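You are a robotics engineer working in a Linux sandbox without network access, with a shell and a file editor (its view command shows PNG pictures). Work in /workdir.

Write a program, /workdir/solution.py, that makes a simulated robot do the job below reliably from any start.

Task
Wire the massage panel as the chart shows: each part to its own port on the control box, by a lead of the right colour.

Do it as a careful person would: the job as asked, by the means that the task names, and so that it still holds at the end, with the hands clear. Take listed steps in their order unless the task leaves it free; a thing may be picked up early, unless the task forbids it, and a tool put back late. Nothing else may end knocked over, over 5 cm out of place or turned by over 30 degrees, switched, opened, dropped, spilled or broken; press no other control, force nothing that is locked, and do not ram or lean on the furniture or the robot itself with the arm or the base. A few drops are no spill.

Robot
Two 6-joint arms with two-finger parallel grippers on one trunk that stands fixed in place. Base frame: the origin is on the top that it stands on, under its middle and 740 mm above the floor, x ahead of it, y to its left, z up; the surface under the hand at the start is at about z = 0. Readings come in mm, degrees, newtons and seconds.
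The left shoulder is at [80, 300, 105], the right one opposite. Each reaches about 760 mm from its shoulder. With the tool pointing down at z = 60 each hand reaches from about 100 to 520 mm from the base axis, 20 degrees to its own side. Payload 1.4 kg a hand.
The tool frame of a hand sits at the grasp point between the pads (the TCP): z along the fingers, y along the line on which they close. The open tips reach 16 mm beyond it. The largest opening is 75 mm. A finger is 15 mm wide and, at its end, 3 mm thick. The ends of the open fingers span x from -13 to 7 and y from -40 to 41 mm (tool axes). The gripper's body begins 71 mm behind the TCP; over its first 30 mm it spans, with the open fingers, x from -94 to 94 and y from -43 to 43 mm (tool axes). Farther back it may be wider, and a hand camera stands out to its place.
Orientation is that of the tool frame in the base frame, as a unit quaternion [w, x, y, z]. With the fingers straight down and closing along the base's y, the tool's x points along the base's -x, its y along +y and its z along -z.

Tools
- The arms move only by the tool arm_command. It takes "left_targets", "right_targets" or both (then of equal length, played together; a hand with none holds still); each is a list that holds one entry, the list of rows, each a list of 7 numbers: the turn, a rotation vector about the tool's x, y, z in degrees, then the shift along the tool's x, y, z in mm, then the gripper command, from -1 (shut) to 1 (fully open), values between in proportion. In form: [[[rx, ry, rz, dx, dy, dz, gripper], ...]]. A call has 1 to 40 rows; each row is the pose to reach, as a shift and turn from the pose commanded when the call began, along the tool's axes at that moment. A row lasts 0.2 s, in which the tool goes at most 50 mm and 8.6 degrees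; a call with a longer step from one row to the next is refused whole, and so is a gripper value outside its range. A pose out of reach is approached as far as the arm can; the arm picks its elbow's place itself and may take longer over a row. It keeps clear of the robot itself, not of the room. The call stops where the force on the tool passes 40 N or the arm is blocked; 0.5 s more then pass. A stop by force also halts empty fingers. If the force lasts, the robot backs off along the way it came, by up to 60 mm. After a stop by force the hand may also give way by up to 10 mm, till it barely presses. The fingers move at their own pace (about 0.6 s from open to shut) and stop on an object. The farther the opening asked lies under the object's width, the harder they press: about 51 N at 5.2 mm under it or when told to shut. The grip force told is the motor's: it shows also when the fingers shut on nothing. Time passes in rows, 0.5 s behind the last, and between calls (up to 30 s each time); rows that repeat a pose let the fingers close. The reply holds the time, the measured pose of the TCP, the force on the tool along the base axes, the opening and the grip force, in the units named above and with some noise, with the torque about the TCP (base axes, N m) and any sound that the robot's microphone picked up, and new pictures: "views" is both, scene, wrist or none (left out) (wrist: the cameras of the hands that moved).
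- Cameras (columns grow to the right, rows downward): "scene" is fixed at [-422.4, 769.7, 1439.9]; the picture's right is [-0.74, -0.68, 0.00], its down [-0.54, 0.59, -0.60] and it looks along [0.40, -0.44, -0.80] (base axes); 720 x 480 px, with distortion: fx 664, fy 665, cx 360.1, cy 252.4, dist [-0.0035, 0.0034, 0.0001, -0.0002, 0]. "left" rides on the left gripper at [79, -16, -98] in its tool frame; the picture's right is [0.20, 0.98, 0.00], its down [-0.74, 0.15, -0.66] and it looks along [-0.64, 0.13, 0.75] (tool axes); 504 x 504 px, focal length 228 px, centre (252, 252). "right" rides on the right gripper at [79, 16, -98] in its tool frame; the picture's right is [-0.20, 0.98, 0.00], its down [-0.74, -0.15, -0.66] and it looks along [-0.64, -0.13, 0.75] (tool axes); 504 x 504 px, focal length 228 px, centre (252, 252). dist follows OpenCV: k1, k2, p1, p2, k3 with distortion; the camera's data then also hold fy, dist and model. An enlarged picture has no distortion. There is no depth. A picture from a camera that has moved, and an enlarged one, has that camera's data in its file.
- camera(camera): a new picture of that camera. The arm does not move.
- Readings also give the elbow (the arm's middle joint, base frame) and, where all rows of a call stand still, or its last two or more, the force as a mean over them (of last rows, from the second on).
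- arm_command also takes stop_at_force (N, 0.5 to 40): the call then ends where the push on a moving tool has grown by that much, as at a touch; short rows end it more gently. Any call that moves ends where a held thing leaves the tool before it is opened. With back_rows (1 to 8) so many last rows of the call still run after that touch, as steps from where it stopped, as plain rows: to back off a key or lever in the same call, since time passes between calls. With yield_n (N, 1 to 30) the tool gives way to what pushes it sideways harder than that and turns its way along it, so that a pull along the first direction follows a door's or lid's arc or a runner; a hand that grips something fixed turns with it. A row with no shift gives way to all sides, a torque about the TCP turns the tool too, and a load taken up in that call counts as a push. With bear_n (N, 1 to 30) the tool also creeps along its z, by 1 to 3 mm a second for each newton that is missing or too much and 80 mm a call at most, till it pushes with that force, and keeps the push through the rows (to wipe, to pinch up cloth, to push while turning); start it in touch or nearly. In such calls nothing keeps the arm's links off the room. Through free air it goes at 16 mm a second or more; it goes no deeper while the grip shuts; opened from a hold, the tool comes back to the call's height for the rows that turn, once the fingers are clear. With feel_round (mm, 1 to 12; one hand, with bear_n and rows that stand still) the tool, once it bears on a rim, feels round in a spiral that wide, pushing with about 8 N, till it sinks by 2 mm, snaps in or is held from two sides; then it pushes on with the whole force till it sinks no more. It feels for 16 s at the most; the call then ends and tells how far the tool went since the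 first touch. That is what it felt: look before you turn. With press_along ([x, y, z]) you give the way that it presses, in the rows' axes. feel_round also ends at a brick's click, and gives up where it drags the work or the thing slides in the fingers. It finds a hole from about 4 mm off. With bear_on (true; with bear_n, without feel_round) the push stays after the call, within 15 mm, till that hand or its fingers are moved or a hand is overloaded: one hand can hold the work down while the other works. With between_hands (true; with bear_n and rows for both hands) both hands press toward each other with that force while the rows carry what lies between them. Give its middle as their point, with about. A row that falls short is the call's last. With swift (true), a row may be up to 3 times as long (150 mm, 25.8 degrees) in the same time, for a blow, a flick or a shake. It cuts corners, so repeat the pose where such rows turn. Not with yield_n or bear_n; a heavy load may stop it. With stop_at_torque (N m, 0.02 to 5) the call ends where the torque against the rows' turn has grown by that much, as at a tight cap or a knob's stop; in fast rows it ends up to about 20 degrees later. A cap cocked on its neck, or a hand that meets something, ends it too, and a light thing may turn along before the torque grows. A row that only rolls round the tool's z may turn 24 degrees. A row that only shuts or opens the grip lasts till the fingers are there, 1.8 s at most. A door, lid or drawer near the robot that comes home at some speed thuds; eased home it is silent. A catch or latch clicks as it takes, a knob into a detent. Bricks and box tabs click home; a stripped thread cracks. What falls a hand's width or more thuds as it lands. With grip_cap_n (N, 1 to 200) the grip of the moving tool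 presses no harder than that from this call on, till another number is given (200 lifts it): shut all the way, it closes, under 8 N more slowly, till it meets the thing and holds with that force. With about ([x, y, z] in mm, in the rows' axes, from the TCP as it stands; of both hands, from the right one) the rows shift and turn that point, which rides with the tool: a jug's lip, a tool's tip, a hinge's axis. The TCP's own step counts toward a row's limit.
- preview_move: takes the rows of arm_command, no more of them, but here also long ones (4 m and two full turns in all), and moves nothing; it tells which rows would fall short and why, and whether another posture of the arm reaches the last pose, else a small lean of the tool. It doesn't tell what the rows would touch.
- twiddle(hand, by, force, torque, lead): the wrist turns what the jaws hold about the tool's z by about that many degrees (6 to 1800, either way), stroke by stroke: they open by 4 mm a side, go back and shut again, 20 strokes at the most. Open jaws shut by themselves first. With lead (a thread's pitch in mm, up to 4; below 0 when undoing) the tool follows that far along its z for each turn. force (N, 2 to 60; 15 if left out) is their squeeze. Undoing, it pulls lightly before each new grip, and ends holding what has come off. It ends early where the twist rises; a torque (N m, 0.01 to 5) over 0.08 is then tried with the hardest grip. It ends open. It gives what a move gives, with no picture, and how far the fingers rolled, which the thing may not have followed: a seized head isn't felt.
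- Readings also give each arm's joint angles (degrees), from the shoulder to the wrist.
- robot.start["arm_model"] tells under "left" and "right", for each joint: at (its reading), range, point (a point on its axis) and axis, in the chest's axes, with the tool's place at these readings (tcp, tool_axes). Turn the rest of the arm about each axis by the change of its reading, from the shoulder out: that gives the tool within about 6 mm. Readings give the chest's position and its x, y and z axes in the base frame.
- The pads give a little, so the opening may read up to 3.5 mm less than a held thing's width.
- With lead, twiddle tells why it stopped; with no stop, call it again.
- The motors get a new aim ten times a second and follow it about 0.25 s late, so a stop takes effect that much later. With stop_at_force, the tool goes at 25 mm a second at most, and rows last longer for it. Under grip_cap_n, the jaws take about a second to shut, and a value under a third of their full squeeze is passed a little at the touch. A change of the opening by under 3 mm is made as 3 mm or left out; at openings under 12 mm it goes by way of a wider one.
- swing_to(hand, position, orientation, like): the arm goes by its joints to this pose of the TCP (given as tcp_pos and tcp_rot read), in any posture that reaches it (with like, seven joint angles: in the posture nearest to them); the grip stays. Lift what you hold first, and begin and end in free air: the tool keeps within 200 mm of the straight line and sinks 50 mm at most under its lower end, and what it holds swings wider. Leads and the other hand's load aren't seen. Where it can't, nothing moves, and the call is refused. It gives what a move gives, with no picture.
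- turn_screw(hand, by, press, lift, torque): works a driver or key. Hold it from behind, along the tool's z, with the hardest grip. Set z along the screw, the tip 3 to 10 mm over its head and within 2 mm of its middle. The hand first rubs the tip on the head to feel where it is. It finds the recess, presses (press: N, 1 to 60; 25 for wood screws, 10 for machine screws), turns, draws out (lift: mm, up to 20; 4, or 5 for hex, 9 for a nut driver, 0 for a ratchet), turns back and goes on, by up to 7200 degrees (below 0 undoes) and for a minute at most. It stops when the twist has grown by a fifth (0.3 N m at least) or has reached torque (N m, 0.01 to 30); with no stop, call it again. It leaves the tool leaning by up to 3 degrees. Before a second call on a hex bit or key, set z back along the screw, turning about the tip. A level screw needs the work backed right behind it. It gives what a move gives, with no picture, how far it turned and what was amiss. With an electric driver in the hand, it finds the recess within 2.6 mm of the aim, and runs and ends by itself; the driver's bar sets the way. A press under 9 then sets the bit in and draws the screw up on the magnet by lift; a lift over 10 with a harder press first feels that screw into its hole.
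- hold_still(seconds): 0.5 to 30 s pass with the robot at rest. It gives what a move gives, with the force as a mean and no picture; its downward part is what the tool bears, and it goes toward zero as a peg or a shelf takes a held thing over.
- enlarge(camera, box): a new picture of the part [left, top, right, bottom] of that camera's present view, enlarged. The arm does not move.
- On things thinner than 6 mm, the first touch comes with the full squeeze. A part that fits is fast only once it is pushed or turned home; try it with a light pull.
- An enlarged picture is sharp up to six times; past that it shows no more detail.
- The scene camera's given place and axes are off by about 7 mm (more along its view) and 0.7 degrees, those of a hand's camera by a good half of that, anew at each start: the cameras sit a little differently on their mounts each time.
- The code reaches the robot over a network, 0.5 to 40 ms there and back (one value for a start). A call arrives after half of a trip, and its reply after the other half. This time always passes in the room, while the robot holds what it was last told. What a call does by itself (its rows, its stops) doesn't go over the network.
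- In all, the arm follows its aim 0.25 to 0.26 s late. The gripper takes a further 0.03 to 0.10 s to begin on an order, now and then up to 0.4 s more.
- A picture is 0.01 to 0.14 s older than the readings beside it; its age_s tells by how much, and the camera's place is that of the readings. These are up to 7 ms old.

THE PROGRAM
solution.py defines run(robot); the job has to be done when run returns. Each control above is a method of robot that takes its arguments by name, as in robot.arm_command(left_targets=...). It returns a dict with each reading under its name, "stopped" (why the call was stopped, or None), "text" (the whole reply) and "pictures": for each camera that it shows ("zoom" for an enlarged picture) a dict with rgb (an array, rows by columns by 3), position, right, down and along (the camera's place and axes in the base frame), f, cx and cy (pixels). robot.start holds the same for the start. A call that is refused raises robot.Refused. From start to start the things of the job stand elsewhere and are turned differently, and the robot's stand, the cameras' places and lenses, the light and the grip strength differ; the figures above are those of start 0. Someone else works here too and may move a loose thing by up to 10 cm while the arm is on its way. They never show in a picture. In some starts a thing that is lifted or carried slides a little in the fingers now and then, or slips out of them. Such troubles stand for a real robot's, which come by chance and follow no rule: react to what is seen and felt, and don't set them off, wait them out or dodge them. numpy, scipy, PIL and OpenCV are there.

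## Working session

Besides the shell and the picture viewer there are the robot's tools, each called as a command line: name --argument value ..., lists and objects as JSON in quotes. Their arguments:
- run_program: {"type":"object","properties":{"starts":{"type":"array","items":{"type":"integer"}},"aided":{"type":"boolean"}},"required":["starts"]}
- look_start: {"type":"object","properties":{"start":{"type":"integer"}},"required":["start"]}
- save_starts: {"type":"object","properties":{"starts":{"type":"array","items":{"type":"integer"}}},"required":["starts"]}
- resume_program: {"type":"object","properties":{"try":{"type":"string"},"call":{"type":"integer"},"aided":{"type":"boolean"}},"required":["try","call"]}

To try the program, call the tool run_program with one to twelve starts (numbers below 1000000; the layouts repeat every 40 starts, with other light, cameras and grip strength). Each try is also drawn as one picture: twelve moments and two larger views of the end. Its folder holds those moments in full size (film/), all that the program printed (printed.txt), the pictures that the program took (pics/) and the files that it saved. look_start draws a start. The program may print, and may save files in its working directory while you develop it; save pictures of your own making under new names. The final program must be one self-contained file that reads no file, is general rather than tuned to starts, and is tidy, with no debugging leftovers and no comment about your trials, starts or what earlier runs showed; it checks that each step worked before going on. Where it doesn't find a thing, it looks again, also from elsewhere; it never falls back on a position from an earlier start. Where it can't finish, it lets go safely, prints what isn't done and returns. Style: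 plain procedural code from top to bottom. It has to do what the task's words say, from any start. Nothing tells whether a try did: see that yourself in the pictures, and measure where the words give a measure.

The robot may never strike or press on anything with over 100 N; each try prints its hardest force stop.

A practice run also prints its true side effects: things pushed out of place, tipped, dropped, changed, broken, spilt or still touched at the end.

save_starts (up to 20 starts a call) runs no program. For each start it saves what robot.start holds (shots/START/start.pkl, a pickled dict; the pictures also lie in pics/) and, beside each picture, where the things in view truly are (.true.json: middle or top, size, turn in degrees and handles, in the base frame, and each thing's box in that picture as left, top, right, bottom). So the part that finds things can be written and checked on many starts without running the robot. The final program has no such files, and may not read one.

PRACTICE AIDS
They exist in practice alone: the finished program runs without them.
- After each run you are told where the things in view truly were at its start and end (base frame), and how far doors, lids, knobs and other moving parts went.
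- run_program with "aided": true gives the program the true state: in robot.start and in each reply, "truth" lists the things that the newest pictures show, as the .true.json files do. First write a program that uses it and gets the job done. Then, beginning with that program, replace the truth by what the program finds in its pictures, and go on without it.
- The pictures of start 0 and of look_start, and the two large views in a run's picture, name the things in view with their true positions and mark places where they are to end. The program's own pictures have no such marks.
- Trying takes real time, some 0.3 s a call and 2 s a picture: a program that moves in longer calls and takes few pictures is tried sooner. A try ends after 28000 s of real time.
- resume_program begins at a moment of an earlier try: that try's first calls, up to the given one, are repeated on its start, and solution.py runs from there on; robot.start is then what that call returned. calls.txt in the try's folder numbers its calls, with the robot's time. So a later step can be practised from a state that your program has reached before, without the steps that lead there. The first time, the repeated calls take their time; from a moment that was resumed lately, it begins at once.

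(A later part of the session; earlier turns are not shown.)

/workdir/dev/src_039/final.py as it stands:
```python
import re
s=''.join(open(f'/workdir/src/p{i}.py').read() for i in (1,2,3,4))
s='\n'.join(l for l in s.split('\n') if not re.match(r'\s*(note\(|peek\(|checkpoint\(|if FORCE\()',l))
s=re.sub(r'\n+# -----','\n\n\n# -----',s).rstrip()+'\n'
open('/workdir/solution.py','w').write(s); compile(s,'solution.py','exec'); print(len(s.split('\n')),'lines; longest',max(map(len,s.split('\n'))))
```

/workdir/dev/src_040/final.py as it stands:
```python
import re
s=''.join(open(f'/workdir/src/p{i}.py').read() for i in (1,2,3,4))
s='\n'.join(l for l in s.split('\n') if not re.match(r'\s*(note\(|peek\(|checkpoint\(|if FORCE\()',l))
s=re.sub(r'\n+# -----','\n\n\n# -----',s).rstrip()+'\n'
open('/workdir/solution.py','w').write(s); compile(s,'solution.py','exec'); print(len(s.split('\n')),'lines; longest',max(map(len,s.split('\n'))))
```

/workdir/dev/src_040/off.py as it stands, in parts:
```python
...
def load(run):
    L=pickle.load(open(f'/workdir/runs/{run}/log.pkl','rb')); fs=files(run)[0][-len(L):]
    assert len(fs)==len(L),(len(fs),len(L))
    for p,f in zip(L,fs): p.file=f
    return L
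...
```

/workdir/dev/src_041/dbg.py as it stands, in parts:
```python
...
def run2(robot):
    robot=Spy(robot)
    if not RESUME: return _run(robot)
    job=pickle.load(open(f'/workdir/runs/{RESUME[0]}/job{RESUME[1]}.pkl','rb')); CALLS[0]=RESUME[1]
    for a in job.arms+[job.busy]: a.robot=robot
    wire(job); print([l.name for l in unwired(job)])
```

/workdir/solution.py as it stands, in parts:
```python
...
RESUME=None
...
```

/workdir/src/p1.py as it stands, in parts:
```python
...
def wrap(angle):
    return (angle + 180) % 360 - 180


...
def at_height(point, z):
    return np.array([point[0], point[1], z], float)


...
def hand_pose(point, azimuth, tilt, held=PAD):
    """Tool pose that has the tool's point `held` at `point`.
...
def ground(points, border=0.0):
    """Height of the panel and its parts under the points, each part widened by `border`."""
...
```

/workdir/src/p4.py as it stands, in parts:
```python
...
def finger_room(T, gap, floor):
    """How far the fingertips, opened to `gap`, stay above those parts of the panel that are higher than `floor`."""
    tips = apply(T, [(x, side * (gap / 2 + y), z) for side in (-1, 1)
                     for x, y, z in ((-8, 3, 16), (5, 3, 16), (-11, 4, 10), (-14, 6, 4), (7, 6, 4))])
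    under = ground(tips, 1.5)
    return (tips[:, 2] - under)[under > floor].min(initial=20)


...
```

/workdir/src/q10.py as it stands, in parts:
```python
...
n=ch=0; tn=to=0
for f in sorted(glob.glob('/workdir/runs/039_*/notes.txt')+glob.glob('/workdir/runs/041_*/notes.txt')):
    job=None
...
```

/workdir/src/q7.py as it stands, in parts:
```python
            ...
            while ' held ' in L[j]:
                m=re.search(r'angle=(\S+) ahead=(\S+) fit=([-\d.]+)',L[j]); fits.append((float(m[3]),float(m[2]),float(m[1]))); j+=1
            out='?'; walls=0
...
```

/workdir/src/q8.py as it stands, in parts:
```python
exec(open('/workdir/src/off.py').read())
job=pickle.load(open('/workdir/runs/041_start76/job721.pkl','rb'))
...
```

```bash
cd /workdir/src && cat > q11.py <<'E'
exec(open('/workdir/src/off.py').read())
import re
R=[]
for f in sorted(glob.glob('/workdir/runs/03[6-9]_*/notes.txt')+glob.glob('/workdir/runs/041_*/notes.txt')):
    L=open(f).read().split('\n')
    for i,l in enumerate(L):
        if '=====' in l: st=l.split()[2:4]
        m=re.search(r' pick \{centre=\((\S+) (\S+) (\S+)\) azimuth=(\S+) pitch=(\S+) roll=(\S+) fit=(\S+)\} \{cost=(\S+) point=\((.*?)\) azimuth=(\S+) tilt=(\S+) gap=(\S+) back=(\d)',l)
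        p=m and re.search(r'probe \((.*?)\) \[(.*?)\]',L[i+1])
        if p:
            c=np.array(list(map(float,m.groups()[:3]))); pt=np.array(m[9].split(),float); d=np.array(p[1].split(),float); F=np.array(p[2].split(),float)
            fl=min(ground(c),c[2]); hz=[re.search(r'ahead=(\S+) fit=([-\d.]+)',x) for x in L[i+2:i+8] if ' held ' in x]
            room=finger_room(hand_pose(at_height(pt,fl+6.2) if float(m[5])<10 else pt,float(m[10]),int(m[11])),float(m[12]),fl)
            R.append((room,pt[2]+d[2]-fl,np.hypot(*d[:2]),F[2],float(m[5]),round(wrap(float(m[10])-float(m[4]))),int(m[11]),float(hz[1][2]) if len(hz)>1 else 0,c[2]-fl,st[0],f.split('/')[3][1:].replace('_start','/'),'rolled' in L[i+3]))
flat=[r for r in R if r[4]<10 and r[8]<10]
a=np.array([r[:8] for r in flat if r[0]>5]); print(len(a),np.percentile(a[:,1],[5,25,50,75,95]),np.percentile(a[:,2],[50,95]),np.percentile(a[:,3],[5,50,95]))
for r in sorted(flat):
    if r[0]<=2: print('room %.1f z %.1f xy %.1f F %.0f pitch %.0f swing %d tilt %d fit %.1f cz %.1f'%r[:9],*r[9:])
print('swing20',[(r[5],r[7]) for r in R if 15<abs(r[5])<40])
E
python3 q11.py
```

```text
649 [3.2 3.8 4.5 5.1 6.7] [0.81 1.94] [ 0.1   6.   12.26]
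room -10.2 z 9.1 xy 3.0 F 6 pitch -0 swing 10 tilt -10 fit 2.2 cz 7.8 M2 37/25 False
room -7.1 z 10.1 xy 1.6 F 9 pitch 6 swing 0 tilt 20 fit 1.8 cz 8.8 M2 41/33 False
room -5.5 z 8.3 xy 2.0 F 7 pitch 2 swing 0 tilt -15 fit 2.0 cz 8.7 M3 39/9 False
room -5.5 z 9.6 xy 3.9 F 9 pitch 5 swing 0 tilt -15 fit 2.6 cz 7.8 HAND 39/104 False
room -5.5 z 9.8 xy 2.8 F 6 pitch 6 swing -10 tilt -15 fit 2.6 cz 7.9 BATT 41/33 False
room -5.5 z 10.4 xy 1.6 F 7 pitch 4 swing -20 tilt -15 fit 2.0 cz 8.2 M3 36/44 False
room -5.5 z 9.6 xy 3.2 F 8 pitch 0 swing 10 tilt -15 fit 0.0 cz 8.1 M2 41/110 True
room -5.5 z 9.9 xy 0.7 F 6 pitch 8 swing 20 tilt -15 fit 2.6 cz 7.5 HAND 37/27 False
room -5.5 z 10.9 xy 1.5 F 7 pitch 6 swing 10 tilt -15 fit 1.9 cz 8.7 M2 37/26 False
room -5.5 z 11.4 xy 2.2 F 7 pitch 5 swing 10 tilt -15 fit 1.6 cz 8.3 M2 38/11 True
room -4.8 z 6.1 xy 0.5 F 6 pitch 2 swing 0 tilt -10 fit 2.7 cz 6.3 HAND 36/17 False
room -4.8 z 6.5 xy 0.5 F 4 pitch 2 swing 0 tilt -10 fit 2.7 cz 6.6 HAND 39/47 False
room -4.8 z 6.5 xy 3.1 F 7 pitch -1 swing 0 tilt -10 fit 2.3 cz 6.1 M3 41/110 False
room -4.8 z 7.0 xy 2.8 F 8 pitch 2 swing 0 tilt -10 fit 2.2 cz 6.0 M3 38/67 False
room -4.8 z 7.1 xy 3.1 F 6 pitch 2 swing 0 tilt -10 fit 2.2 cz 6.0 M3 36/40 False
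room -4.8 z 7.1 xy 1.7 F 6 pitch 1 swing 0 tilt -10 fit 2.7 cz 6.1 HAND 41/34 False
room -4.8 z 7.2 xy 2.1 F 8 pitch 1 swing 0 tilt -10 fit 2.6 cz 5.9 HAND 39/14 False
room -4.8 z 7.5 xy 1.4 F 5 pitch 2 swing 0 tilt -10 fit 2.6 cz 6.7 HAND 38/11 False
room -4.8 z 7.6 xy 1.7 F 7 pitch 2 swing 0 tilt -10 fit 2.6 cz 5.9 HAND 36/40 False
room -4.8 z 7.6 xy 2.3 F 10 pitch 2 swing 0 tilt -10 fit 2.6 cz 6.0 HAND 39/29 False
room -4.8 z 7.7 xy 2.0 F 7 pitch 1 swing 0 tilt -10 fit 2.6 cz 6.0 HAND 39/10 False
room -4.8 z 7.7 xy 2.2 F 4 pitch 2 swing 0 tilt -10 fit 2.6 cz 6.4 HAND 39/13 False
room -4.8 z 7.8 xy 1.8 F 8 pitch 1 swing 0 tilt -10 fit 2.5 cz 6.0 HAND 41/70 False
room -4.8 z 7.8 xy 3.1 F 9 pitch 1 swing 0 tilt -10 fit 2.7 cz 6.1 HAND 36/18 False
room -4.8 z 8.1 xy 2.3 F 10 pitch 3 swing 0 tilt -10 fit 2.6 cz 6.3 HAND 36/44 False
room -4.8 z 8.7 xy 1.5 F 8 pitch 1 swing 0 tilt -10 fit 2.6 cz 6.2 HAND 36/13 False
room -4.8 z 9.1 xy 2.0 F 8 pitch 2 swing 0 tilt -10 fit 2.5 cz 6.6 HAND 38/46 False
room -4.8 z 9.2 xy 2.4 F 8 pitch 2 swing 0 tilt -10 fit 2.7 cz 6.5 HAND 37/55 False
room -4.8 z 9.6 xy 4.1 F 6 pitch 3 swing 0 tilt -10 fit 2.0 cz 6.8 M1 36/103 False
room -4.8 z 7.5 xy 2.2 F 0 pitch 5 swing 10 tilt -10 fit 1.9 cz 8.1 M2 39/9 True
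room -4.8 z 7.5 xy 1.8 F 7 pitch 3 swing 0 tilt -10 fit 2.5 cz 6.4 HAND 37/15 False
room -4.8 z 7.7 xy 1.2 F 4 pitch 4 swing 0 tilt -10 fit 2.6 cz 6.8 HAND 38/7 False
room -4.8 z 7.8 xy 0.9 F 5 pitch 5 swing 0 tilt -10 fit 2.3 cz 7.1 M2 37/15 False
room -4.8 z 7.8 xy 4.3 F 9 pitch 2 swing 0 tilt -10 fit 2.2 cz 6.1 M2 36/103 False
room -4.8 z 7.9 xy 2.4 F 7 pitch 2 swing 0 tilt -10 fit 2.0 cz 7.8 M2 41/70 True
room -4.8 z 7.9 xy 1.1 F 6 pitch -1 swing 20 tilt -10 fit 2.0 cz 6.6 M2 36/1 False
room -4.8 z 8.0 xy 2.8 F 6 pitch -0 swing 10 tilt -10 fit 2.3 cz 6.9 M2 39/47 False
room -4.8 z 8.1 xy 1.2 F 6 pitch -0 swing 0 tilt -10 fit 2.2 cz 7.2 M2 41/74 False
room -4.8 z 8.3 xy 1.6 F 6 pitch 1 swing 0 tilt -10 fit 1.9 cz 7.3 M2 39/104 True
room -4.8 z 8.4 xy 3.4 F 10 pitch 1 swing 0 tilt -10 fit 2.1 cz 6.0 M2 37/63 False
room -4.8 z 8.4 xy 1.5 F 8 pitch -1 swing 20 tilt -10 fit 2.0 cz 6.4 M2 37/20 False
room -4.8 z 8.4 xy 2.6 F 9 pitch -2 swing 0 tilt -10 fit 2.0 cz 7.1 M2 36/13 False
room -4.8 z 8.6 xy 2.2 F 6 pitch 0 swing 0 tilt -10 fit 1.8 cz 7.9 M2 41/30 True
room -4.8 z 8.8 xy 2.0 F 9 pitch 0 swing 0 tilt -10 fit 2.0 cz 6.0 M2 37/3 False
room -4.8 z 8.8 xy 2.7 F 8 pitch -2 swing 0 tilt -10 fit 2.2 cz 8.0 M2 41/37 False
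room -4.8 z 8.9 xy 1.9 F 6 pitch 2 swing 0 tilt -10 fit 1.9 cz 6.3 M2 38/28 False
room -4.8 z 9.0 xy 2.5 F 7 pitch 0 swing 0 tilt -10 fit 1.8 cz 6.2 M2 38/46 True
room -4.8 z 9.0 xy 2.6 F 7 pitch 0 swing 0 tilt -10 fit 1.7 cz 7.6 M2 41/34 True
room -4.8 z 9.1 xy 1.3 F 7 pitch -0 swing 20 tilt -10 fit 1.8 cz 7.4 M2 38/7 True
room -4.8 z 9.2 xy 0.6 F 8 pitch 1 swing 0 tilt -10 fit 1.7 cz 6.3 M2 38/64 True
room -4.8 z 9.3 xy 1.8 F 8 pitch 2 swing 0 tilt -10 fit 2.2 cz 6.4 M2 39/48 False
room -4.8 z 9.4 xy 0.2 F 9 pitch 4 swing 0 tilt -10 fit 2.0 cz 6.5 M2 39/86 False
room -4.8 z 9.5 xy 1.4 F 7 pitch -3 swing 0 tilt -10 fit 0.0 cz 8.2 M2 41/36 True
room -4.8 z 9.5 xy 1.4 F 6 pitch 4 swing 0 tilt -10 fit 1.8 cz 6.3 M2 37/6 True
room -4.8 z 9.6 xy 0.8 F 7 pitch 4 swing 0 tilt -10 fit 2.1 cz 6.7 M2 39/10 False
room -4.8 z 10.0 xy 0.9 F 7 pitch 5 swing 0 tilt -10 fit 1.6 cz 8.1 M2 36/40 True
room -4.0 z 5.8 xy 1.9 F 5 pitch -1 swing 0 tilt -5 fit 2.1 cz 4.7 M3 39/13 False
room -4.0 z 6.0 xy 1.8 F 5 pitch 0 swing 0 tilt -5 fit 2.6 cz 5.8 HAND 39/109 False
room -4.0 z 6.3 xy 0.8 F 4 pitch 0 swing 0 tilt -5 fit 2.5 cz 5.8 HAND 38/28 False
room -4.0 z 7.0 xy 4.2 F 9 pitch -1 swing 0 tilt -5 fit 2.3 cz 5.5 M3 38/21 False
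room -4.0 z 7.4 xy 0.4 F 6 pitch 0 swing 0 tilt -5 fit 2.5 cz 5.6 HAND 37/5 False
room -4.0 z 7.9 xy 0.3 F 7 pitch 2 swing 0 tilt -5 fit 2.6 cz 6.3 HAND 36/14 False
room -4.0 z 4.5 xy 3.3 F 8 pitch -1 swing 0 tilt -5 fit 2.2 cz 5.2 M3 37/5 False
room -4.0 z 5.3 xy 4.7 F 7 pitch -1 swing 0 tilt -5 fit 2.3 cz 5.3 M3 36/2 False
room -4.0 z 4.2 xy 1.6 F 7 pitch -3 swing 0 tilt -5 fit 2.3 cz 5.6 BATT 37/55 False
room -4.0 z 6.1 xy 2.3 F 6 pitch -0 swing 20 tilt -5 fit 2.1 cz 5.5 M2 37/19 False
room -4.0 z 7.9 xy 1.5 F 3 pitch 3 swing 0 tilt -5 fit 2.1 cz 7.5 M2 37/55 True
room -3.3 z 6.1 xy 1.4 F 5 pitch 3 swing 0 tilt 0 fit 2.5 cz 6.6 HAND 41/37 False
room -3.3 z 6.6 xy 0.6 F 4 pitch 1 swing 0 tilt 0 fit 2.6 cz 5.9 HAND 36/1 False
room -3.3 z 7.1 xy 0.7 F 4 pitch 4 swing 0 tilt 0 fit 2.6 cz 6.9 HAND 41/114 False
room -3.3 z 8.1 xy 1.0 F 5 pitch 3 swing 0 tilt 0 fit 2.5 cz 6.4 HAND 39/86 False
room -3.3 z 2.6 xy 1.6 F 2 pitch -1 swing 0 tilt 0 fit 2.3 cz 5.3 BATT 37/15 False
room -3.3 z 5.0 xy 2.2 F -0 pitch 4 swing 0 tilt 0 fit 2.4 cz 6.8 BATT 41/36 False
room -3.3 z 5.2 xy 0.2 F -0 pitch 2 swing 0 tilt 0 fit 2.2 cz 8.2 M2 36/16 False
room -3.3 z 6.0 xy 0.5 F -0 pitch 1 swing 0 tilt 0 fit 2.4 cz 7.9 M2 36/17 True
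room -3.3 z 6.6 xy 1.8 F 0 pitch 6 swing 0 tilt 0 fit 2.6 cz 7.0 BATT 39/104 False
room -3.3 z 7.1 xy 0.8 F 3 pitch 2 swing 0 tilt 0 fit 2.2 cz 8.0 M2 38/12 True
room -3.3 z 7.2 xy 1.0 F 2 pitch 0 swing 0 tilt 0 fit 2.4 cz 8.0 M2 39/45 True
room -3.3 z 7.2 xy 0.7 F 4 pitch 2 swing 0 tilt 0 fit 2.3 cz 8.1 M2 38/42 True
room -3.3 z 7.6 xy 1.2 F 1 pitch -1 swing 0 tilt 0 fit 2.2 cz 8.0 M2 39/14 True
room -3.3 z 7.7 xy 0.4 F 3 pitch 4 swing 0 tilt 0 fit 2.4 cz 8.3 M2 36/18 True
room -2.6 z 4.4 xy 1.2 F 3 pitch 1 swing 0 tilt 5 fit 2.1 cz 5.9 M3 37/63 False
room -0.5 z 8.0 xy 1.7 F 2 pitch 4 swing 0 tilt -15 fit 2.1 cz 8.1 M2 41/36 False
room 0.6 z 4.4 xy 1.0 F 5 pitch 2 swing 0 tilt -10 fit 2.6 cz 6.1 HAND 37/26 False
room 0.6 z 4.9 xy 0.2 F -1 pitch 4 swing 0 tilt -10 fit 2.6 cz 6.7 HAND 36/16 False
room 0.6 z 5.2 xy 1.6 F 1 pitch 3 swing 0 tilt -10 fit 2.6 cz 6.5 HAND 39/45 False
room 0.6 z 5.8 xy 0.3 F 5 pitch 2 swing 0 tilt -10 fit 2.1 cz 5.7 M3 38/22 False
room 0.6 z 6.1 xy 1.1 F 5 pitch 2 swing 0 tilt -10 fit 2.6 cz 6.3 HAND 37/20 False
room 0.6 z 6.2 xy 1.7 F 6 pitch -2 swing 0 tilt -10 fit 2.3 cz 6.5 M3 37/55 False
room 0.6 z 6.4 xy 0.9 F 2 pitch 6 swing 0 tilt -10 fit 2.7 cz 6.9 HAND 39/9 False
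room 0.6 z 6.5 xy 2.1 F 5 pitch 3 swing 0 tilt -10 fit 2.6 cz 6.9 HAND 37/25 False
room 0.6 z 6.6 xy 1.4 F 5 pitch 4 swing 0 tilt -10 fit 2.5 cz 6.7 HAND 39/48 False
room 0.6 z 6.7 xy 2.4 F 8 pitch 2 swing 0 tilt -10 fit 2.6 cz 5.8 HAND 41/33 False
room 0.6 z 6.7 xy 2.9 F 7 pitch 3 swing 0 tilt -10 fit 2.7 cz 6.4 HAND 41/74 False
room 0.6 z 6.9 xy 0.6 F 5 pitch 7 swing 0 tilt -10 fit 2.6 cz 7.2 HAND 41/76 False
room 0.6 z 7.0 xy 0.3 F 5 pitch 5 swing 0 tilt -10 fit 2.7 cz 7.1 HAND 38/8 False
room 0.6 z 7.0 xy 0.4 F 4 pitch 5 swing 0 tilt -10 fit 2.5 cz 6.7 HAND 41/30 False
room 0.6 z 7.3 xy 0.9 F 0 pitch 8 swing 0 tilt -10 fit 2.6 cz 7.0 HAND 39/16 False
room 0.6 z 7.5 xy 0.8 F 6 pitch 3 swing 0 tilt -10 fit 2.6 cz 6.5 HAND 37/3 False
room 0.6 z 7.5 xy 1.0 F 7 pitch 5 swing 0 tilt -10 fit 2.7 cz 6.9 HAND 41/39 False
room 0.6 z 7.6 xy 0.4 F 3 pitch 4 swing 0 tilt -10 fit 2.6 cz 6.5 HAND 37/6 False
room 0.6 z 7.9 xy 0.4 F 3 pitch 6 swing 0 tilt -10 fit 2.5 cz 6.9 HAND 38/21 False
room 0.6 z 7.9 xy 1.7 F 4 pitch 5 swing 0 tilt -10 fit 2.7 cz 6.9 HAND 38/42 False
room 0.6 z 8.1 xy 0.7 F 7 pitch 4 swing 0 tilt -10 fit 2.0 cz 6.5 M3 38/8 False
room 0.6 z 8.4 xy 0.9 F 6 pitch 2 swing 0 tilt -10 fit 2.6 cz 6.6 HAND 38/12 False
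room 0.6 z 6.4 xy 0.7 F 4 pitch 2 swing 10 tilt -10 fit 2.4 cz 5.8 HAND 37/24 False
room 0.6 z 6.6 xy 0.6 F 4 pitch 2 swing 0 tilt -10 fit 2.5 cz 6.6 BATT 41/76 False
room 0.6 z 7.7 xy 0.4 F 5 pitch -2 swing 0 tilt -10 fit 1.8 cz 7.7 M2 41/110 True
room 1.7 z 3.4 xy 0.8 F 4 pitch 1 swing 0 tilt -5 fit 2.4 cz 5.2 HAND 38/67 False
room 1.7 z 4.6 xy 0.5 F 4 pitch 0 swing 0 tilt -5 fit 2.4 cz 5.2 HAND 38/22 False
room 1.7 z 5.1 xy 1.4 F 4 pitch 0 swing 0 tilt -5 fit 2.5 cz 5.4 HAND 41/110 False
room 1.7 z 6.0 xy 1.4 F 6 pitch 1 swing 0 tilt -5 fit 2.6 cz 5.3 HAND 36/2 False
swing20 [(20, 2.0), (-20, 2.6), (-20, 2.8), (-20, 2.7), (-20, 2.8), (-20, 2.0), (20, 2.1), (20, 2.0), (20, 2.6), (-20, 2.2), (-20, 2.7), (-20, 2.7), (20, 1.8), (20, 1.9), (-20, 2.7), (-20, 2.7), (20, 1.9), (20, 2.4), (-20, 2.8), (-20, 2.7), (-30, 2.8), (-30, 2.7)]
```

```bash
cd /workdir/src && python3 - <<'E'
s=open('dbg.py').read()
s=s.replace("""    job=pickle.load(open(f'/workdir/runs/{RESUME[0]}/job{RESUME[1]}.pkl','rb')); CALLS[0]=RESUME[1]
""","""    jobs=[(pickle.load(open(f'/workdir/runs/{r.split(":")[0]}/job{r.split(":")[1]}.pkl','rb')),r) for r in RESUME[0].split(',')]
    job,r=min(jobs,key=lambda j:abs(j[0].busy.reply['t']-robot.start['t'])+np.abs(np.subtract(j[0].busy.reply['right_tcp_pos'],robot.start['right_tcp_pos'])).sum()); CALLS[0]=int(r.split(':')[1]); print(r)
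""")
open('dbg.py','w').write(s)
E
UPTO=M3 LIMIT=3 ./mk 0 041_start110:409,041_start36:434,041_start34:420,041_start33:412,041_start30:418,041_start76:721 0; tail -4 ../solution.py; sed -n '408,411p' ../runs/041_start110/calls.txt | cut -c1-150
```

```text
RESUME=('041_start110:409,041_start36:434,041_start34:420,041_start33:412,041_start30:418,041_start76:721',0)
LIMIT=3
UNPLUG=''.split()
UPTO='M3'
408 589.9 s arm_command
409 591.9 s arm_command
410 596.5 s arm_command
411 597.4 s arm_command
```

resume_program --try "041_start110" --call 409 --aided true

```text
start 110: the program ran to its end; ended at 680 s after 61 calls; force stops 0; side effects: none; picture: runs/042_start110/film.png
truly, at the start (base frame, mm): grey lead middle [391.0, 218.0, 3.0]; grey plug middle [248.0, 217.0, 6.0], turned -90.0 degrees; grey plug middle [535.0, 217.0, 6.0], turned -90.0 degrees; grey lead middle [391.0, -222.0, 3.0]; grey plug middle [248.0, -223.0, 6.0], turned -90.0 degrees; grey plug middle [535.0, -223.0, 6.0], turned -90.0 degrees; grey lead middle [335.0, 299.0, 3.0]; grey plug middle [200.0, 251.0, 6.0], turned -70.0 degrees; grey plug middle [471.0, 348.0, 6.0], turned -70.0 degrees; grey lead middle [388.0, -340.0, 3.0]; grey plug middle [245.0, -357.0, 6.0], turned -84.0 degrees; grey plug middle [531.0, -324.0, 6.0], turned -84.0 degrees; red lead middle [391.0, 256.0, 3.0]; red plug middle [248.0, 256.0, 6.0], turned -90.0 degrees; red plug middle [535.0, 256.0, 6.0], turned -90.0 degrees; blue lead middle [391.0, -260.0, 3.0]
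truly, at the end (base frame, mm): grey lead middle [463.0, 99.0, 66.0]; grey plug middle [431.0, 48.0, 47.0], turned -28.0 degrees; grey plug middle [498.0, 147.0, 48.0], turned -4.0 degrees; grey lead middle [391.0, -222.0, 3.0]; grey plug middle [248.0, -223.0, 6.0], turned -90.0 degrees; grey plug middle [535.0, -222.0, 6.0], turned -91.0 degrees; grey lead middle [483.0, -55.0, 68.0]; grey plug middle [432.0, 16.0, 47.0], turned -158.0 degrees; grey plug middle [505.0, -144.0, 47.0], turned -167.0 degrees; grey lead middle [388.0, -340.0, 3.0]; grey plug middle [245.0, -357.0, 6.0], turned -84.0 degrees; grey plug middle [531.0, -324.0, 6.0], turned -84.0 degrees; red lead middle [390.0, 256.0, 3.0]; red plug middle [534.0, 255.0, 6.0], turned -88.0 degrees; blue lead middle [379.0, 46.0, 64.0]; blue plug middle [396.0, -1.0, 45.0], turned 0.0 degrees
041_start110:409
enough
```

resume_program --try "041_start33" --call 412 --aided true

```text
start 33: the program ran to its end; ended at 646 s after 58 calls; force stops 0; side effects: none; picture: runs/043_start33/film.png
truly, at the start (base frame, mm): grey lead middle [391.0, 288.0, 3.0]; grey plug middle [248.0, 288.0, 6.0], turned -90.0 degrees; grey plug middle [535.0, 288.0, 6.0], turned -90.0 degrees; grey lead middle [391.0, -152.0, 3.0]; grey plug middle [248.0, -152.0, 6.0], turned -90.0 degrees; grey plug middle [535.0, -152.0, 6.0], turned -90.0 degrees; grey lead middle [397.0, 404.0, 3.0]; grey plug middle [255.0, 383.0, 6.0], turned -82.0 degrees; grey lead middle [401.0, -276.0, 3.0]; grey plug middle [257.0, -280.0, 6.0], turned -88.0 degrees; grey plug middle [545.0, -271.0, 6.0], turned -88.0 degrees; red lead middle [376.0, 321.0, 3.0]; red plug middle [233.0, 318.0, 6.0], turned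 -89.0 degrees; red plug middle [520.0, 324.0, 6.0], turned -89.0 degrees; blue lead middle [442.0, -209.0, 3.0]; blue plug middle [297.0, -192.0, 6.0], turned -97.0 degrees
truly, at the end (base frame, mm): grey lead middle [444.0, 172.0, 65.0]; grey plug middle [427.0, 116.0, 47.0], turned -10.0 degrees; grey plug middle [496.0, 213.0, 47.0], turned -5.0 degrees; grey lead middle [391.0, -152.0, 3.0]; grey plug middle [248.0, -152.0, 6.0], turned -90.0 degrees; grey plug middle [535.0, -152.0, 6.0], turned -90.0 degrees; grey lead middle [455.0, 1.0, 67.0]; grey plug middle [427.0, 84.0, 47.0], turned -160.0 degrees; grey plug middle [496.0, -77.0, 47.0], turned -107.0 degrees; grey lead middle [401.0, -276.0, 3.0]; grey plug middle [257.0, -280.0, 6.0], turned -88.0 degrees; grey plug middle [545.0, -271.0, 6.0], turned -88.0 degrees; red lead middle [376.0, 321.0, 3.0]; red plug middle [520.0, 324.0, 6.0], turned -87.0 degrees; blue lead middle [373.0, 116.0, 64.0]; blue plug middle [391.0, 68.0, 45.0], turned -1.0 degrees
041_start33:412
enough
```

resume_program --try "041_start36" --call 434 --aided true

```text
start 36: the program ran to its end; ended at 707 s after 58 calls; force stops 0; side effects: none; picture: runs/044_start36/film.png
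truly, at the start (base frame, mm): grey lead middle [356.0, 253.0, 3.0]; grey plug middle [212.0, 253.0, 6.0], turned -90.0 degrees; grey plug middle [500.0, 253.0, 6.0], turned -90.0 degrees; grey lead middle [356.0, -187.0, 3.0]; grey plug middle [212.0, -187.0, 6.0], turned -90.0 degrees; grey plug middle [500.0, -187.0, 6.0], turned -90.0 degrees; grey lead middle [430.0, 367.0, 3.0]; grey plug middle [288.0, 345.0, 6.0], turned -81.0 degrees; grey plug middle [572.0, 390.0, 6.0], turned -81.0 degrees; grey lead middle [299.0, -247.0, 4.0]; grey plug middle [443.0, -260.0, 6.0], turned -98.0 degrees; red lead middle [356.0, 291.0, 3.0]; red plug middle [212.0, 291.0, 6.0], turned -90.0 degrees; red plug middle [500.0, 291.0, 6.0], turned -90.0 degrees; blue lead middle [375.0, -257.0, 3.0]; blue plug middle [516.0, -294.0, 6.0], turned -104.0 degrees
truly, at the end (base frame, mm): grey lead middle [404.0, 141.0, 65.0]; grey plug middle [392.0, 81.0, 47.0], turned -10.0 degrees; grey plug middle [461.0, 178.0, 47.0], turned -15.0 degrees; grey lead middle [356.0, -188.0, 3.0]; grey plug middle [500.0, -187.0, 6.0], turned -90.0 degrees; grey lead middle [441.0, -23.0, 68.0]; grey plug middle [392.0, 49.0, 47.0], turned -160.0 degrees; grey plug middle [461.0, -112.0, 47.0], turned -157.0 degrees; grey lead middle [300.0, -233.0, 3.0]; grey plug middle [442.0, -212.0, 6.0], turned -79.0 degrees; red lead middle [356.0, 290.0, 3.0]; red plug middle [212.0, 291.0, 6.0], turned -90.0 degrees; red plug middle [500.0, 291.0, 6.0], turned -88.0 degrees; blue lead middle [341.0, 79.0, 64.0]; blue plug middle [356.0, 33.0, 45.0], turned -1.0 degrees; blue plug middle [280.0, 73.0, 45.0], turned 66.0 degrees
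041_start36:434
enough
```

```bash
cd /workdir/src && for r in 042_start110 043_start33 044_start36; do echo $r; grep -v ' look\| free\| ring\| push\| hop' ../runs/$r/notes.txt | cut -c1-210 | head -16; done
```

```text
042_start110
409 ===== M2 1 t 591.9
415 pick {centre=(-1.9 -202.1 7.8) azimuth=245.1 pitch=2.7 roll=45 fit=0.90} {cost=45.0 point=(1.1 -195.7 6.2) azimuth=265.1 tilt=-10 gap=28.0 back=7}
418   probe (1.0 -0.4 1.1) [-0.20 0.50 5.0]
420   gap 15.1 59.3
423   rolled gap 0.4 11.1 58.7 7.8
424   held {angle=72.0 ahead=9.6 fit=2.2} tilt 81.7 [82]
426   held {angle=72.0 ahead=9.8 fit=2.0} tilt 79.8 [79]
426  fitting False
429   held {angle=73.0 ahead=9.8 fit=2.5} tilt 55.8 [55]
431    rim (6.5 5.8 0.0) 0.92
440    rim (7.8 0.2 0.0) 0.88
442   held {angle=31.0 ahead=8.0 fit=2.0} tilt 13.5 [10]
444   held {angle=8.0 ahead=6.2 fit=2.0} tilt 8.0 [7]
447   held {angle=8.0 ahead=6.2 fit=2.7} tilt 6.8 [5]
447  fitting {cost=26.4 azimuth=-76.8 tilt=10.0}
449   held {angle=8.0 ahead=6.2 fit=2.7} tilt 5.0 [5]
043_start33
412 ===== M2 1 t 572.8
419 pick {centre=(-26.6 -198.6 7.6) azimuth=238.6 pitch=-0.21 roll=45 fit=0.77} {cost=117.0 point=(-26.1 -197.8 6.2) azimuth=258.6 tilt=-10 gap=28.0 back=1}
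424   probe (0.4 -0.2 -0.4) [0.90 1.00 3.4]
426   gap 11.4 59.4
427   held {angle=77.0 ahead=3.2 fit=2.0} tilt 86.4 [81]
429   held {angle=76.0 ahead=3.2 fit=2.2} tilt 85.7 [82]
429  fitting False
432   held {angle=78.0 ahead=3.4 fit=2.6} tilt 49.8 [44]
434    rim (-1.5 1.2 0.0) 0.96
443    rim (0.2 -3.5 0.0) 0.90
445   held {angle=34.0 ahead=2.0 fit=2.0} tilt 8.2 [13]
447   held {angle=26.0 ahead=1.20 fit=2.0} tilt 0.7 [5]
450   held {angle=27.0 ahead=1.20 fit=2.6} tilt 4.4 [8]
450  fitting {cost=0.00 azimuth=-106.8 tilt=29.0}
452   held {angle=25.0 ahead=1.00 fit=2.1} tilt 4.2 [1]
461 [heard: snap]
044_start36
434 ===== M2 1 t 623.5
441  side {centre=(-3.5 -203.7 15.0) azimuth=262.7 pitch=39.9 roll=0 fit=0.80} {centre=(-1.1 -201.8 8.7) azimuth=247.0 pitch=8.9 roll=45 fit=0.75}
444 pick {centre=(-0.3 -201.4 8.2) azimuth=245.8 pitch=5.2 roll=45 fit=0.81} {cost=45.0 point=(2.6 -195.0 6.2) azimuth=265.8 tilt=-10 gap=28.0 back=7}
447   probe (-0.7 -1.5 0.5) [1.00 0.80 5.8]
449   gap 11.3 54.0
450   held {angle=70.0 ahead=5.0 fit=2.2} tilt 80.2 [81]
452   held {angle=70.0 ahead=5.0 fit=2.1} tilt 80.0 [81]
452  fitting False
455   held {angle=76.0 ahead=4.6 fit=2.6} tilt 58.7 [54]
457    rim (-1.0 3.0 0.0) 0.93
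466    rim (0.0 -2.0 0.0) 0.91
468   held {angle=25.0 ahead=1.8 fit=2.0} tilt 8.1 [11]
470   held {angle=19.0 ahead=1.00 fit=1.9} tilt 2.3 [5]
473   held {angle=18.0 ahead=0.80 fit=2.6} tilt 3.5 [7]
473  fitting {cost=0.00 azimuth=-66.8 tilt=20.0}
475   held {angle=18.0 ahead=0.80 fit=2.6} tilt 3.5 [4]
```

resume_program --try "041_start76" --call 721 --aided true

```text
start 76: the program ran to its end; ended at 1288 s after 152 calls; force stops 0; side effects: none; picture: runs/045_start76/film.png
truly, at the start (base frame, mm): grey lead middle [356.0, 253.0, 3.0]; grey plug middle [212.0, 253.0, 6.0], turned -90.0 degrees; grey plug middle [500.0, 253.0, 6.0], turned -90.0 degrees; grey lead middle [356.0, -187.0, 3.0]; grey plug middle [212.0, -187.0, 6.0], turned -90.0 degrees; grey plug middle [500.0, -187.0, 6.0], turned -90.0 degrees; grey lead middle [430.0, 367.0, 3.0]; grey plug middle [288.0, 345.0, 6.0], turned -81.0 degrees; grey plug middle [572.0, 390.0, 6.0], turned -81.0 degrees; grey lead middle [299.0, -247.0, 4.0]; grey plug middle [156.0, -238.0, 6.0], turned -95.0 degrees; grey plug middle [443.0, -260.0, 6.0], turned -98.0 degrees; red lead middle [356.0, 291.0, 3.0]; red plug middle [212.0, 291.0, 6.0], turned -90.0 degrees; red plug middle [500.0, 291.0, 6.0], turned -90.0 degrees; blue lead middle [375.0, -257.0, 3.0]
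truly, at the end (base frame, mm): grey lead middle [406.0, 142.0, 63.0]; grey plug middle [392.0, 81.0, 47.0], turned -9.0 degrees; grey plug middle [461.0, 178.0, 47.0], turned -16.0 degrees; grey lead middle [368.0, 104.0, 75.0]; grey plug middle [392.0, 17.0, 47.0], turned -2.0 degrees; grey plug middle [301.0, 178.0, 47.0], turned 30.0 degrees; grey lead middle [413.0, -36.0, 62.0]; grey plug middle [392.0, 49.0, 48.0], turned -162.0 degrees; grey plug middle [461.0, -112.0, 47.0], turned -69.0 degrees; grey lead middle [368.0, -84.0, 70.0]; grey plug middle [392.0, -15.0, 47.0], turned -150.0 degrees; grey plug middle [301.0, -112.0, 47.0], turned 136.0 degrees; red lead middle [428.0, 15.0, 58.0]; red plug middle [355.0, -3.0, 48.0], turned -169.0 degrees; red plug middle [476.0, 33.0, 48.0], turned -103.0 degrees; blue lead middle [343.0, 81.0, 67.0]
041_start76:721
[]
```

resume_program --try "041_start34" --call 420 --aided true

```text
start 34: the program ran to its end; ended at 671 s after 67 calls; force stops 0; side effects: none; picture: runs/046_start34/film.png
truly, at the start (base frame, mm): grey lead middle [356.0, 253.0, 3.0]; grey plug middle [212.0, 253.0, 6.0], turned -90.0 degrees; grey plug middle [500.0, 253.0, 6.0], turned -90.0 degrees; grey lead middle [356.0, -187.0, 3.0]; grey plug middle [500.0, -187.0, 6.0], turned -90.0 degrees; grey lead middle [399.0, 359.0, 3.0]; grey plug middle [255.0, 358.0, 6.0], turned -90.0 degrees; grey plug middle [543.0, 360.0, 6.0], turned -90.0 degrees; grey lead middle [303.0, -287.0, 3.0]; grey plug middle [160.0, -296.0, 6.0], turned -87.0 degrees; grey plug middle [447.0, -279.0, 6.0], turned -87.0 degrees; red lead middle [356.0, 291.0, 3.0]; red plug middle [212.0, 291.0, 6.0], turned -90.0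 degrees; red plug middle [500.0, 291.0, 6.0], turned -90.0 degrees; blue lead middle [344.0, -230.0, 3.0]; blue plug middle [198.0, -234.0, 6.0], turned -88.0 degrees
truly, at the end (base frame, mm): grey lead middle [414.0, 139.0, 67.0]; grey plug middle [394.0, 83.0, 47.0], turned -19.0 degrees; grey plug middle [461.0, 181.0, 47.0], turned -14.0 degrees; grey lead middle [356.0, -187.0, 3.0]; grey plug middle [212.0, -187.0, 6.0], turned -90.0 degrees; grey plug middle [500.0, -187.0, 6.0], turned -91.0 degrees; grey lead middle [445.0, -20.0, 68.0]; grey plug middle [395.0, 51.0, 47.0], turned -158.0 degrees; grey plug middle [467.0, -108.0, 47.0], turned -157.0 degrees; grey lead middle [303.0, -287.0, 3.0]; grey plug middle [160.0, -296.0, 6.0], turned -87.0 degrees; grey plug middle [447.0, -279.0, 6.0], turned -87.0 degrees; red lead middle [361.0, 290.0, 3.0]; red plug middle [217.0, 292.0, 6.0], turned -87.0 degrees; red plug middle [504.0, 290.0, 6.0], turned -85.0 degrees; blue lead middle [342.0, 81.0, 64.0]
041_start34:420
enough
```

```bash
cd /workdir/src && for r in ../runs/045_start76 ../runs/046_start34; do echo $r; grep -v ' look\| free\| ring\| push\| hop\| plans\| rim' $r/notes.txt | cut -c1-190 | head -24; done
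```

```text
../runs/045_start76
721 ===== M4 0 t 1038.7
757 DRAW OUT {centre=(58.2 -249.1 6.0) azimuth=7.5 pitch=2.5 roll=0 fit=0.76} [(44.6 5.9 0.0) 35]
759 pick {centre=(58.8 -247.2 5.7) azimuth=7.7 pitch=1.9 roll=0 fit=0.76} {cost=72.0 point=(57.8 -247.3 6.2) azimuth=187.7 tilt=10 gap=28.0 back=1}
762   probe (0.5 -1.0 -0.2) [0.10 -0.70 0.10]
764   gap 10.9 53.7
768 ===== M4 0 t 1142.3
777 pick {centre=(-177.9 -272.5 5.2) azimuth=185.7 pitch=-1.7 roll=0 fit=0.76} {cost=0.00 point=(-170.9 -271.8 6.2) azimuth=185.7 tilt=-15 gap=28.0 back=7}
780   probe (-0.4 0.2 -2.1) [1.5 0.30 3.3]
782   gap 10.9 53.9
783   held {angle=75.0 ahead=7.4 fit=2.0} tilt 89.8 [90]
785   held {angle=74.0 ahead=7.2 fit=2.0} tilt 88.9 [90]
785 wall [(-57.0 -145.0 36.0) 180 17]
785  fitting False
787   held {angle=77.0 ahead=7.2 fit=2.2} tilt 60.4 [60]
800   held {angle=16.0 ahead=3.2 fit=2.1} tilt 0.4 [3]
803   held {angle=16.0 ahead=3.0 fit=2.4} tilt 1.4 [4]
803  fitting {cost=2.5 azimuth=120 tilt=18.0}
807   held {angle=16.0 ahead=3.2 fit=2.5} tilt 4.6 [5]
816 [heard: snap]
816   feel (-0.5 -1.1 -11.9) [-0.50 0.00 23.8] True
817   eased (0.5 -0.2 -8.5) [-0.80 -0.80 5.2]
820 ===== M4 1 t 1215.3
826 pick {centre=(-22.8 -274.2 5.0) azimuth=248.0 pitch=0.45 roll=0 fit=0.86} {cost=0.00 point=(-20.2 -267.7 6.2) azimuth=248.0 tilt=-15 gap=28.0 back=7}
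830   probe (-0.9 0.3 -1.4) [-0.20 -0.60 0.90]
../runs/046_start34
420 ===== M2 1 t 586.1
427 pick {centre=(3.2 -203.0 7.7) azimuth=246.2 pitch=0.00 roll=45 fit=0.81} {cost=45.0 point=(6.1 -196.6 6.2) azimuth=266.2 tilt=-10 gap=28.0 back=7}
431   probe (-0.6 -1.5 -0.6) [-0.50 0.60 3.0]
433   gap 14.8 58.6
436   rolled gap 0.4 11.1 57.6 7.8
437   held {angle=77.0 ahead=6.2 fit=2.1} tilt 87.0 [82]
439   held {angle=73.0 ahead=6.4 fit=2.2} tilt 83.3 [82]
439  fitting False
442   held {angle=79.0 ahead=6.4 fit=2.6} tilt 61.7 [55]
455   held {angle=24.0 ahead=5.2 fit=2.0} tilt 7.3 [7]
457   held {angle=22.0 ahead=5.0 fit=1.9} tilt 4.9 [5]
460   held {angle=19.0 ahead=4.4 fit=2.7} tilt 3.7 [7]
460  fitting {cost=0.00 azimuth=-66.8 tilt=21.0}
462   held {angle=19.0 ahead=4.4 fit=2.6} tilt 2.6 [2]
470 [heard: snap]
470   feel (-2.3 1.3 -11.8) [0.10 -2.8 23.1] True
471   eased (-0.9 2.3 -7.4) [-2.7 -1.9 6.4]
475   short [an: row 5 (row 5: joint 4 at its end (1 is at the shoulder); short by 13.0 mm and 4.0 degrees)] travel
476   short [an: row 2 (row 2: joint 4 at its end (1 is at the shoulder); short by 9.0 mm and 3.0 degrees)] glide
477   short [an: row 2 (row 2: joint 4 at its end (1 is at the shoulder); short by 8.0 mm and 3.0 degrees)] move
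478   short [an: row 2 (row 2: joint 4 at its end (1 is at the shoulder); short by 16.0 mm and 6.0 degrees)] move
479   short [an: row 2 (row 2: joint 4 at its end (1 is at the shoulder); short by 21.0 mm and 8.0 degrees)] move
480   short [an: row 3 (row 3: joint 4 at its end (1 is at the shoulder); short by 8.0 mm and 3.0 degrees)] move
481   short [an: row 2 (row 2: joint 4 at its end (1 is at the shoulder); short by 9.0 mm and 3.0 degrees)] move
```

```bash
cd /workdir/src && python3 final.py && cp ../solution.py ../dev/final_047.py && mkdir -p ../dev/src_047 && cp p?.py dbg.py ../dev/src_047/ && grep -n "note(\|peek(\|checkpoint\|FORCE\|pickle\|open(" ../solution.py; python3 -m pyflakes ../solution.py 2>/dev/null; python3 - <<'E'
import ast,re,builtins
s=open('/workdir/solution.py').read(); t=ast.parse(s)
defs=[n.name for n in t.body if isinstance(n,ast.FunctionDef)]+[x.id for n in t.body if isinstance(n,ast.Assign) for tg in n.targets for x in ast.walk(tg) if isinstance(x,ast.Name)]
print('unused',[d for d in defs if len(re.findall(r'\b'+d+r'\b',s))<2])
import symtable
def walk(tb):
    for y in tb.get_symbols():
        if y.is_global() and y.get_name() not in defs and not hasattr(builtins,y.get_name()) and y.get_name() not in ('np','cv2','re','product','SimpleNamespace','least_squares','Rotation'): print('undefined',tb.get_name(),y.get_name())
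    for c in tb.get_children(): walk(c)
walk(symtable.symtable(s,'s','exec'))
E
```

```text
1730 lines; longest 117
unused []
undefined top _
undefined top ends
undefined top xy
undefined top x
undefined top y
undefined top side
undefined top z
```

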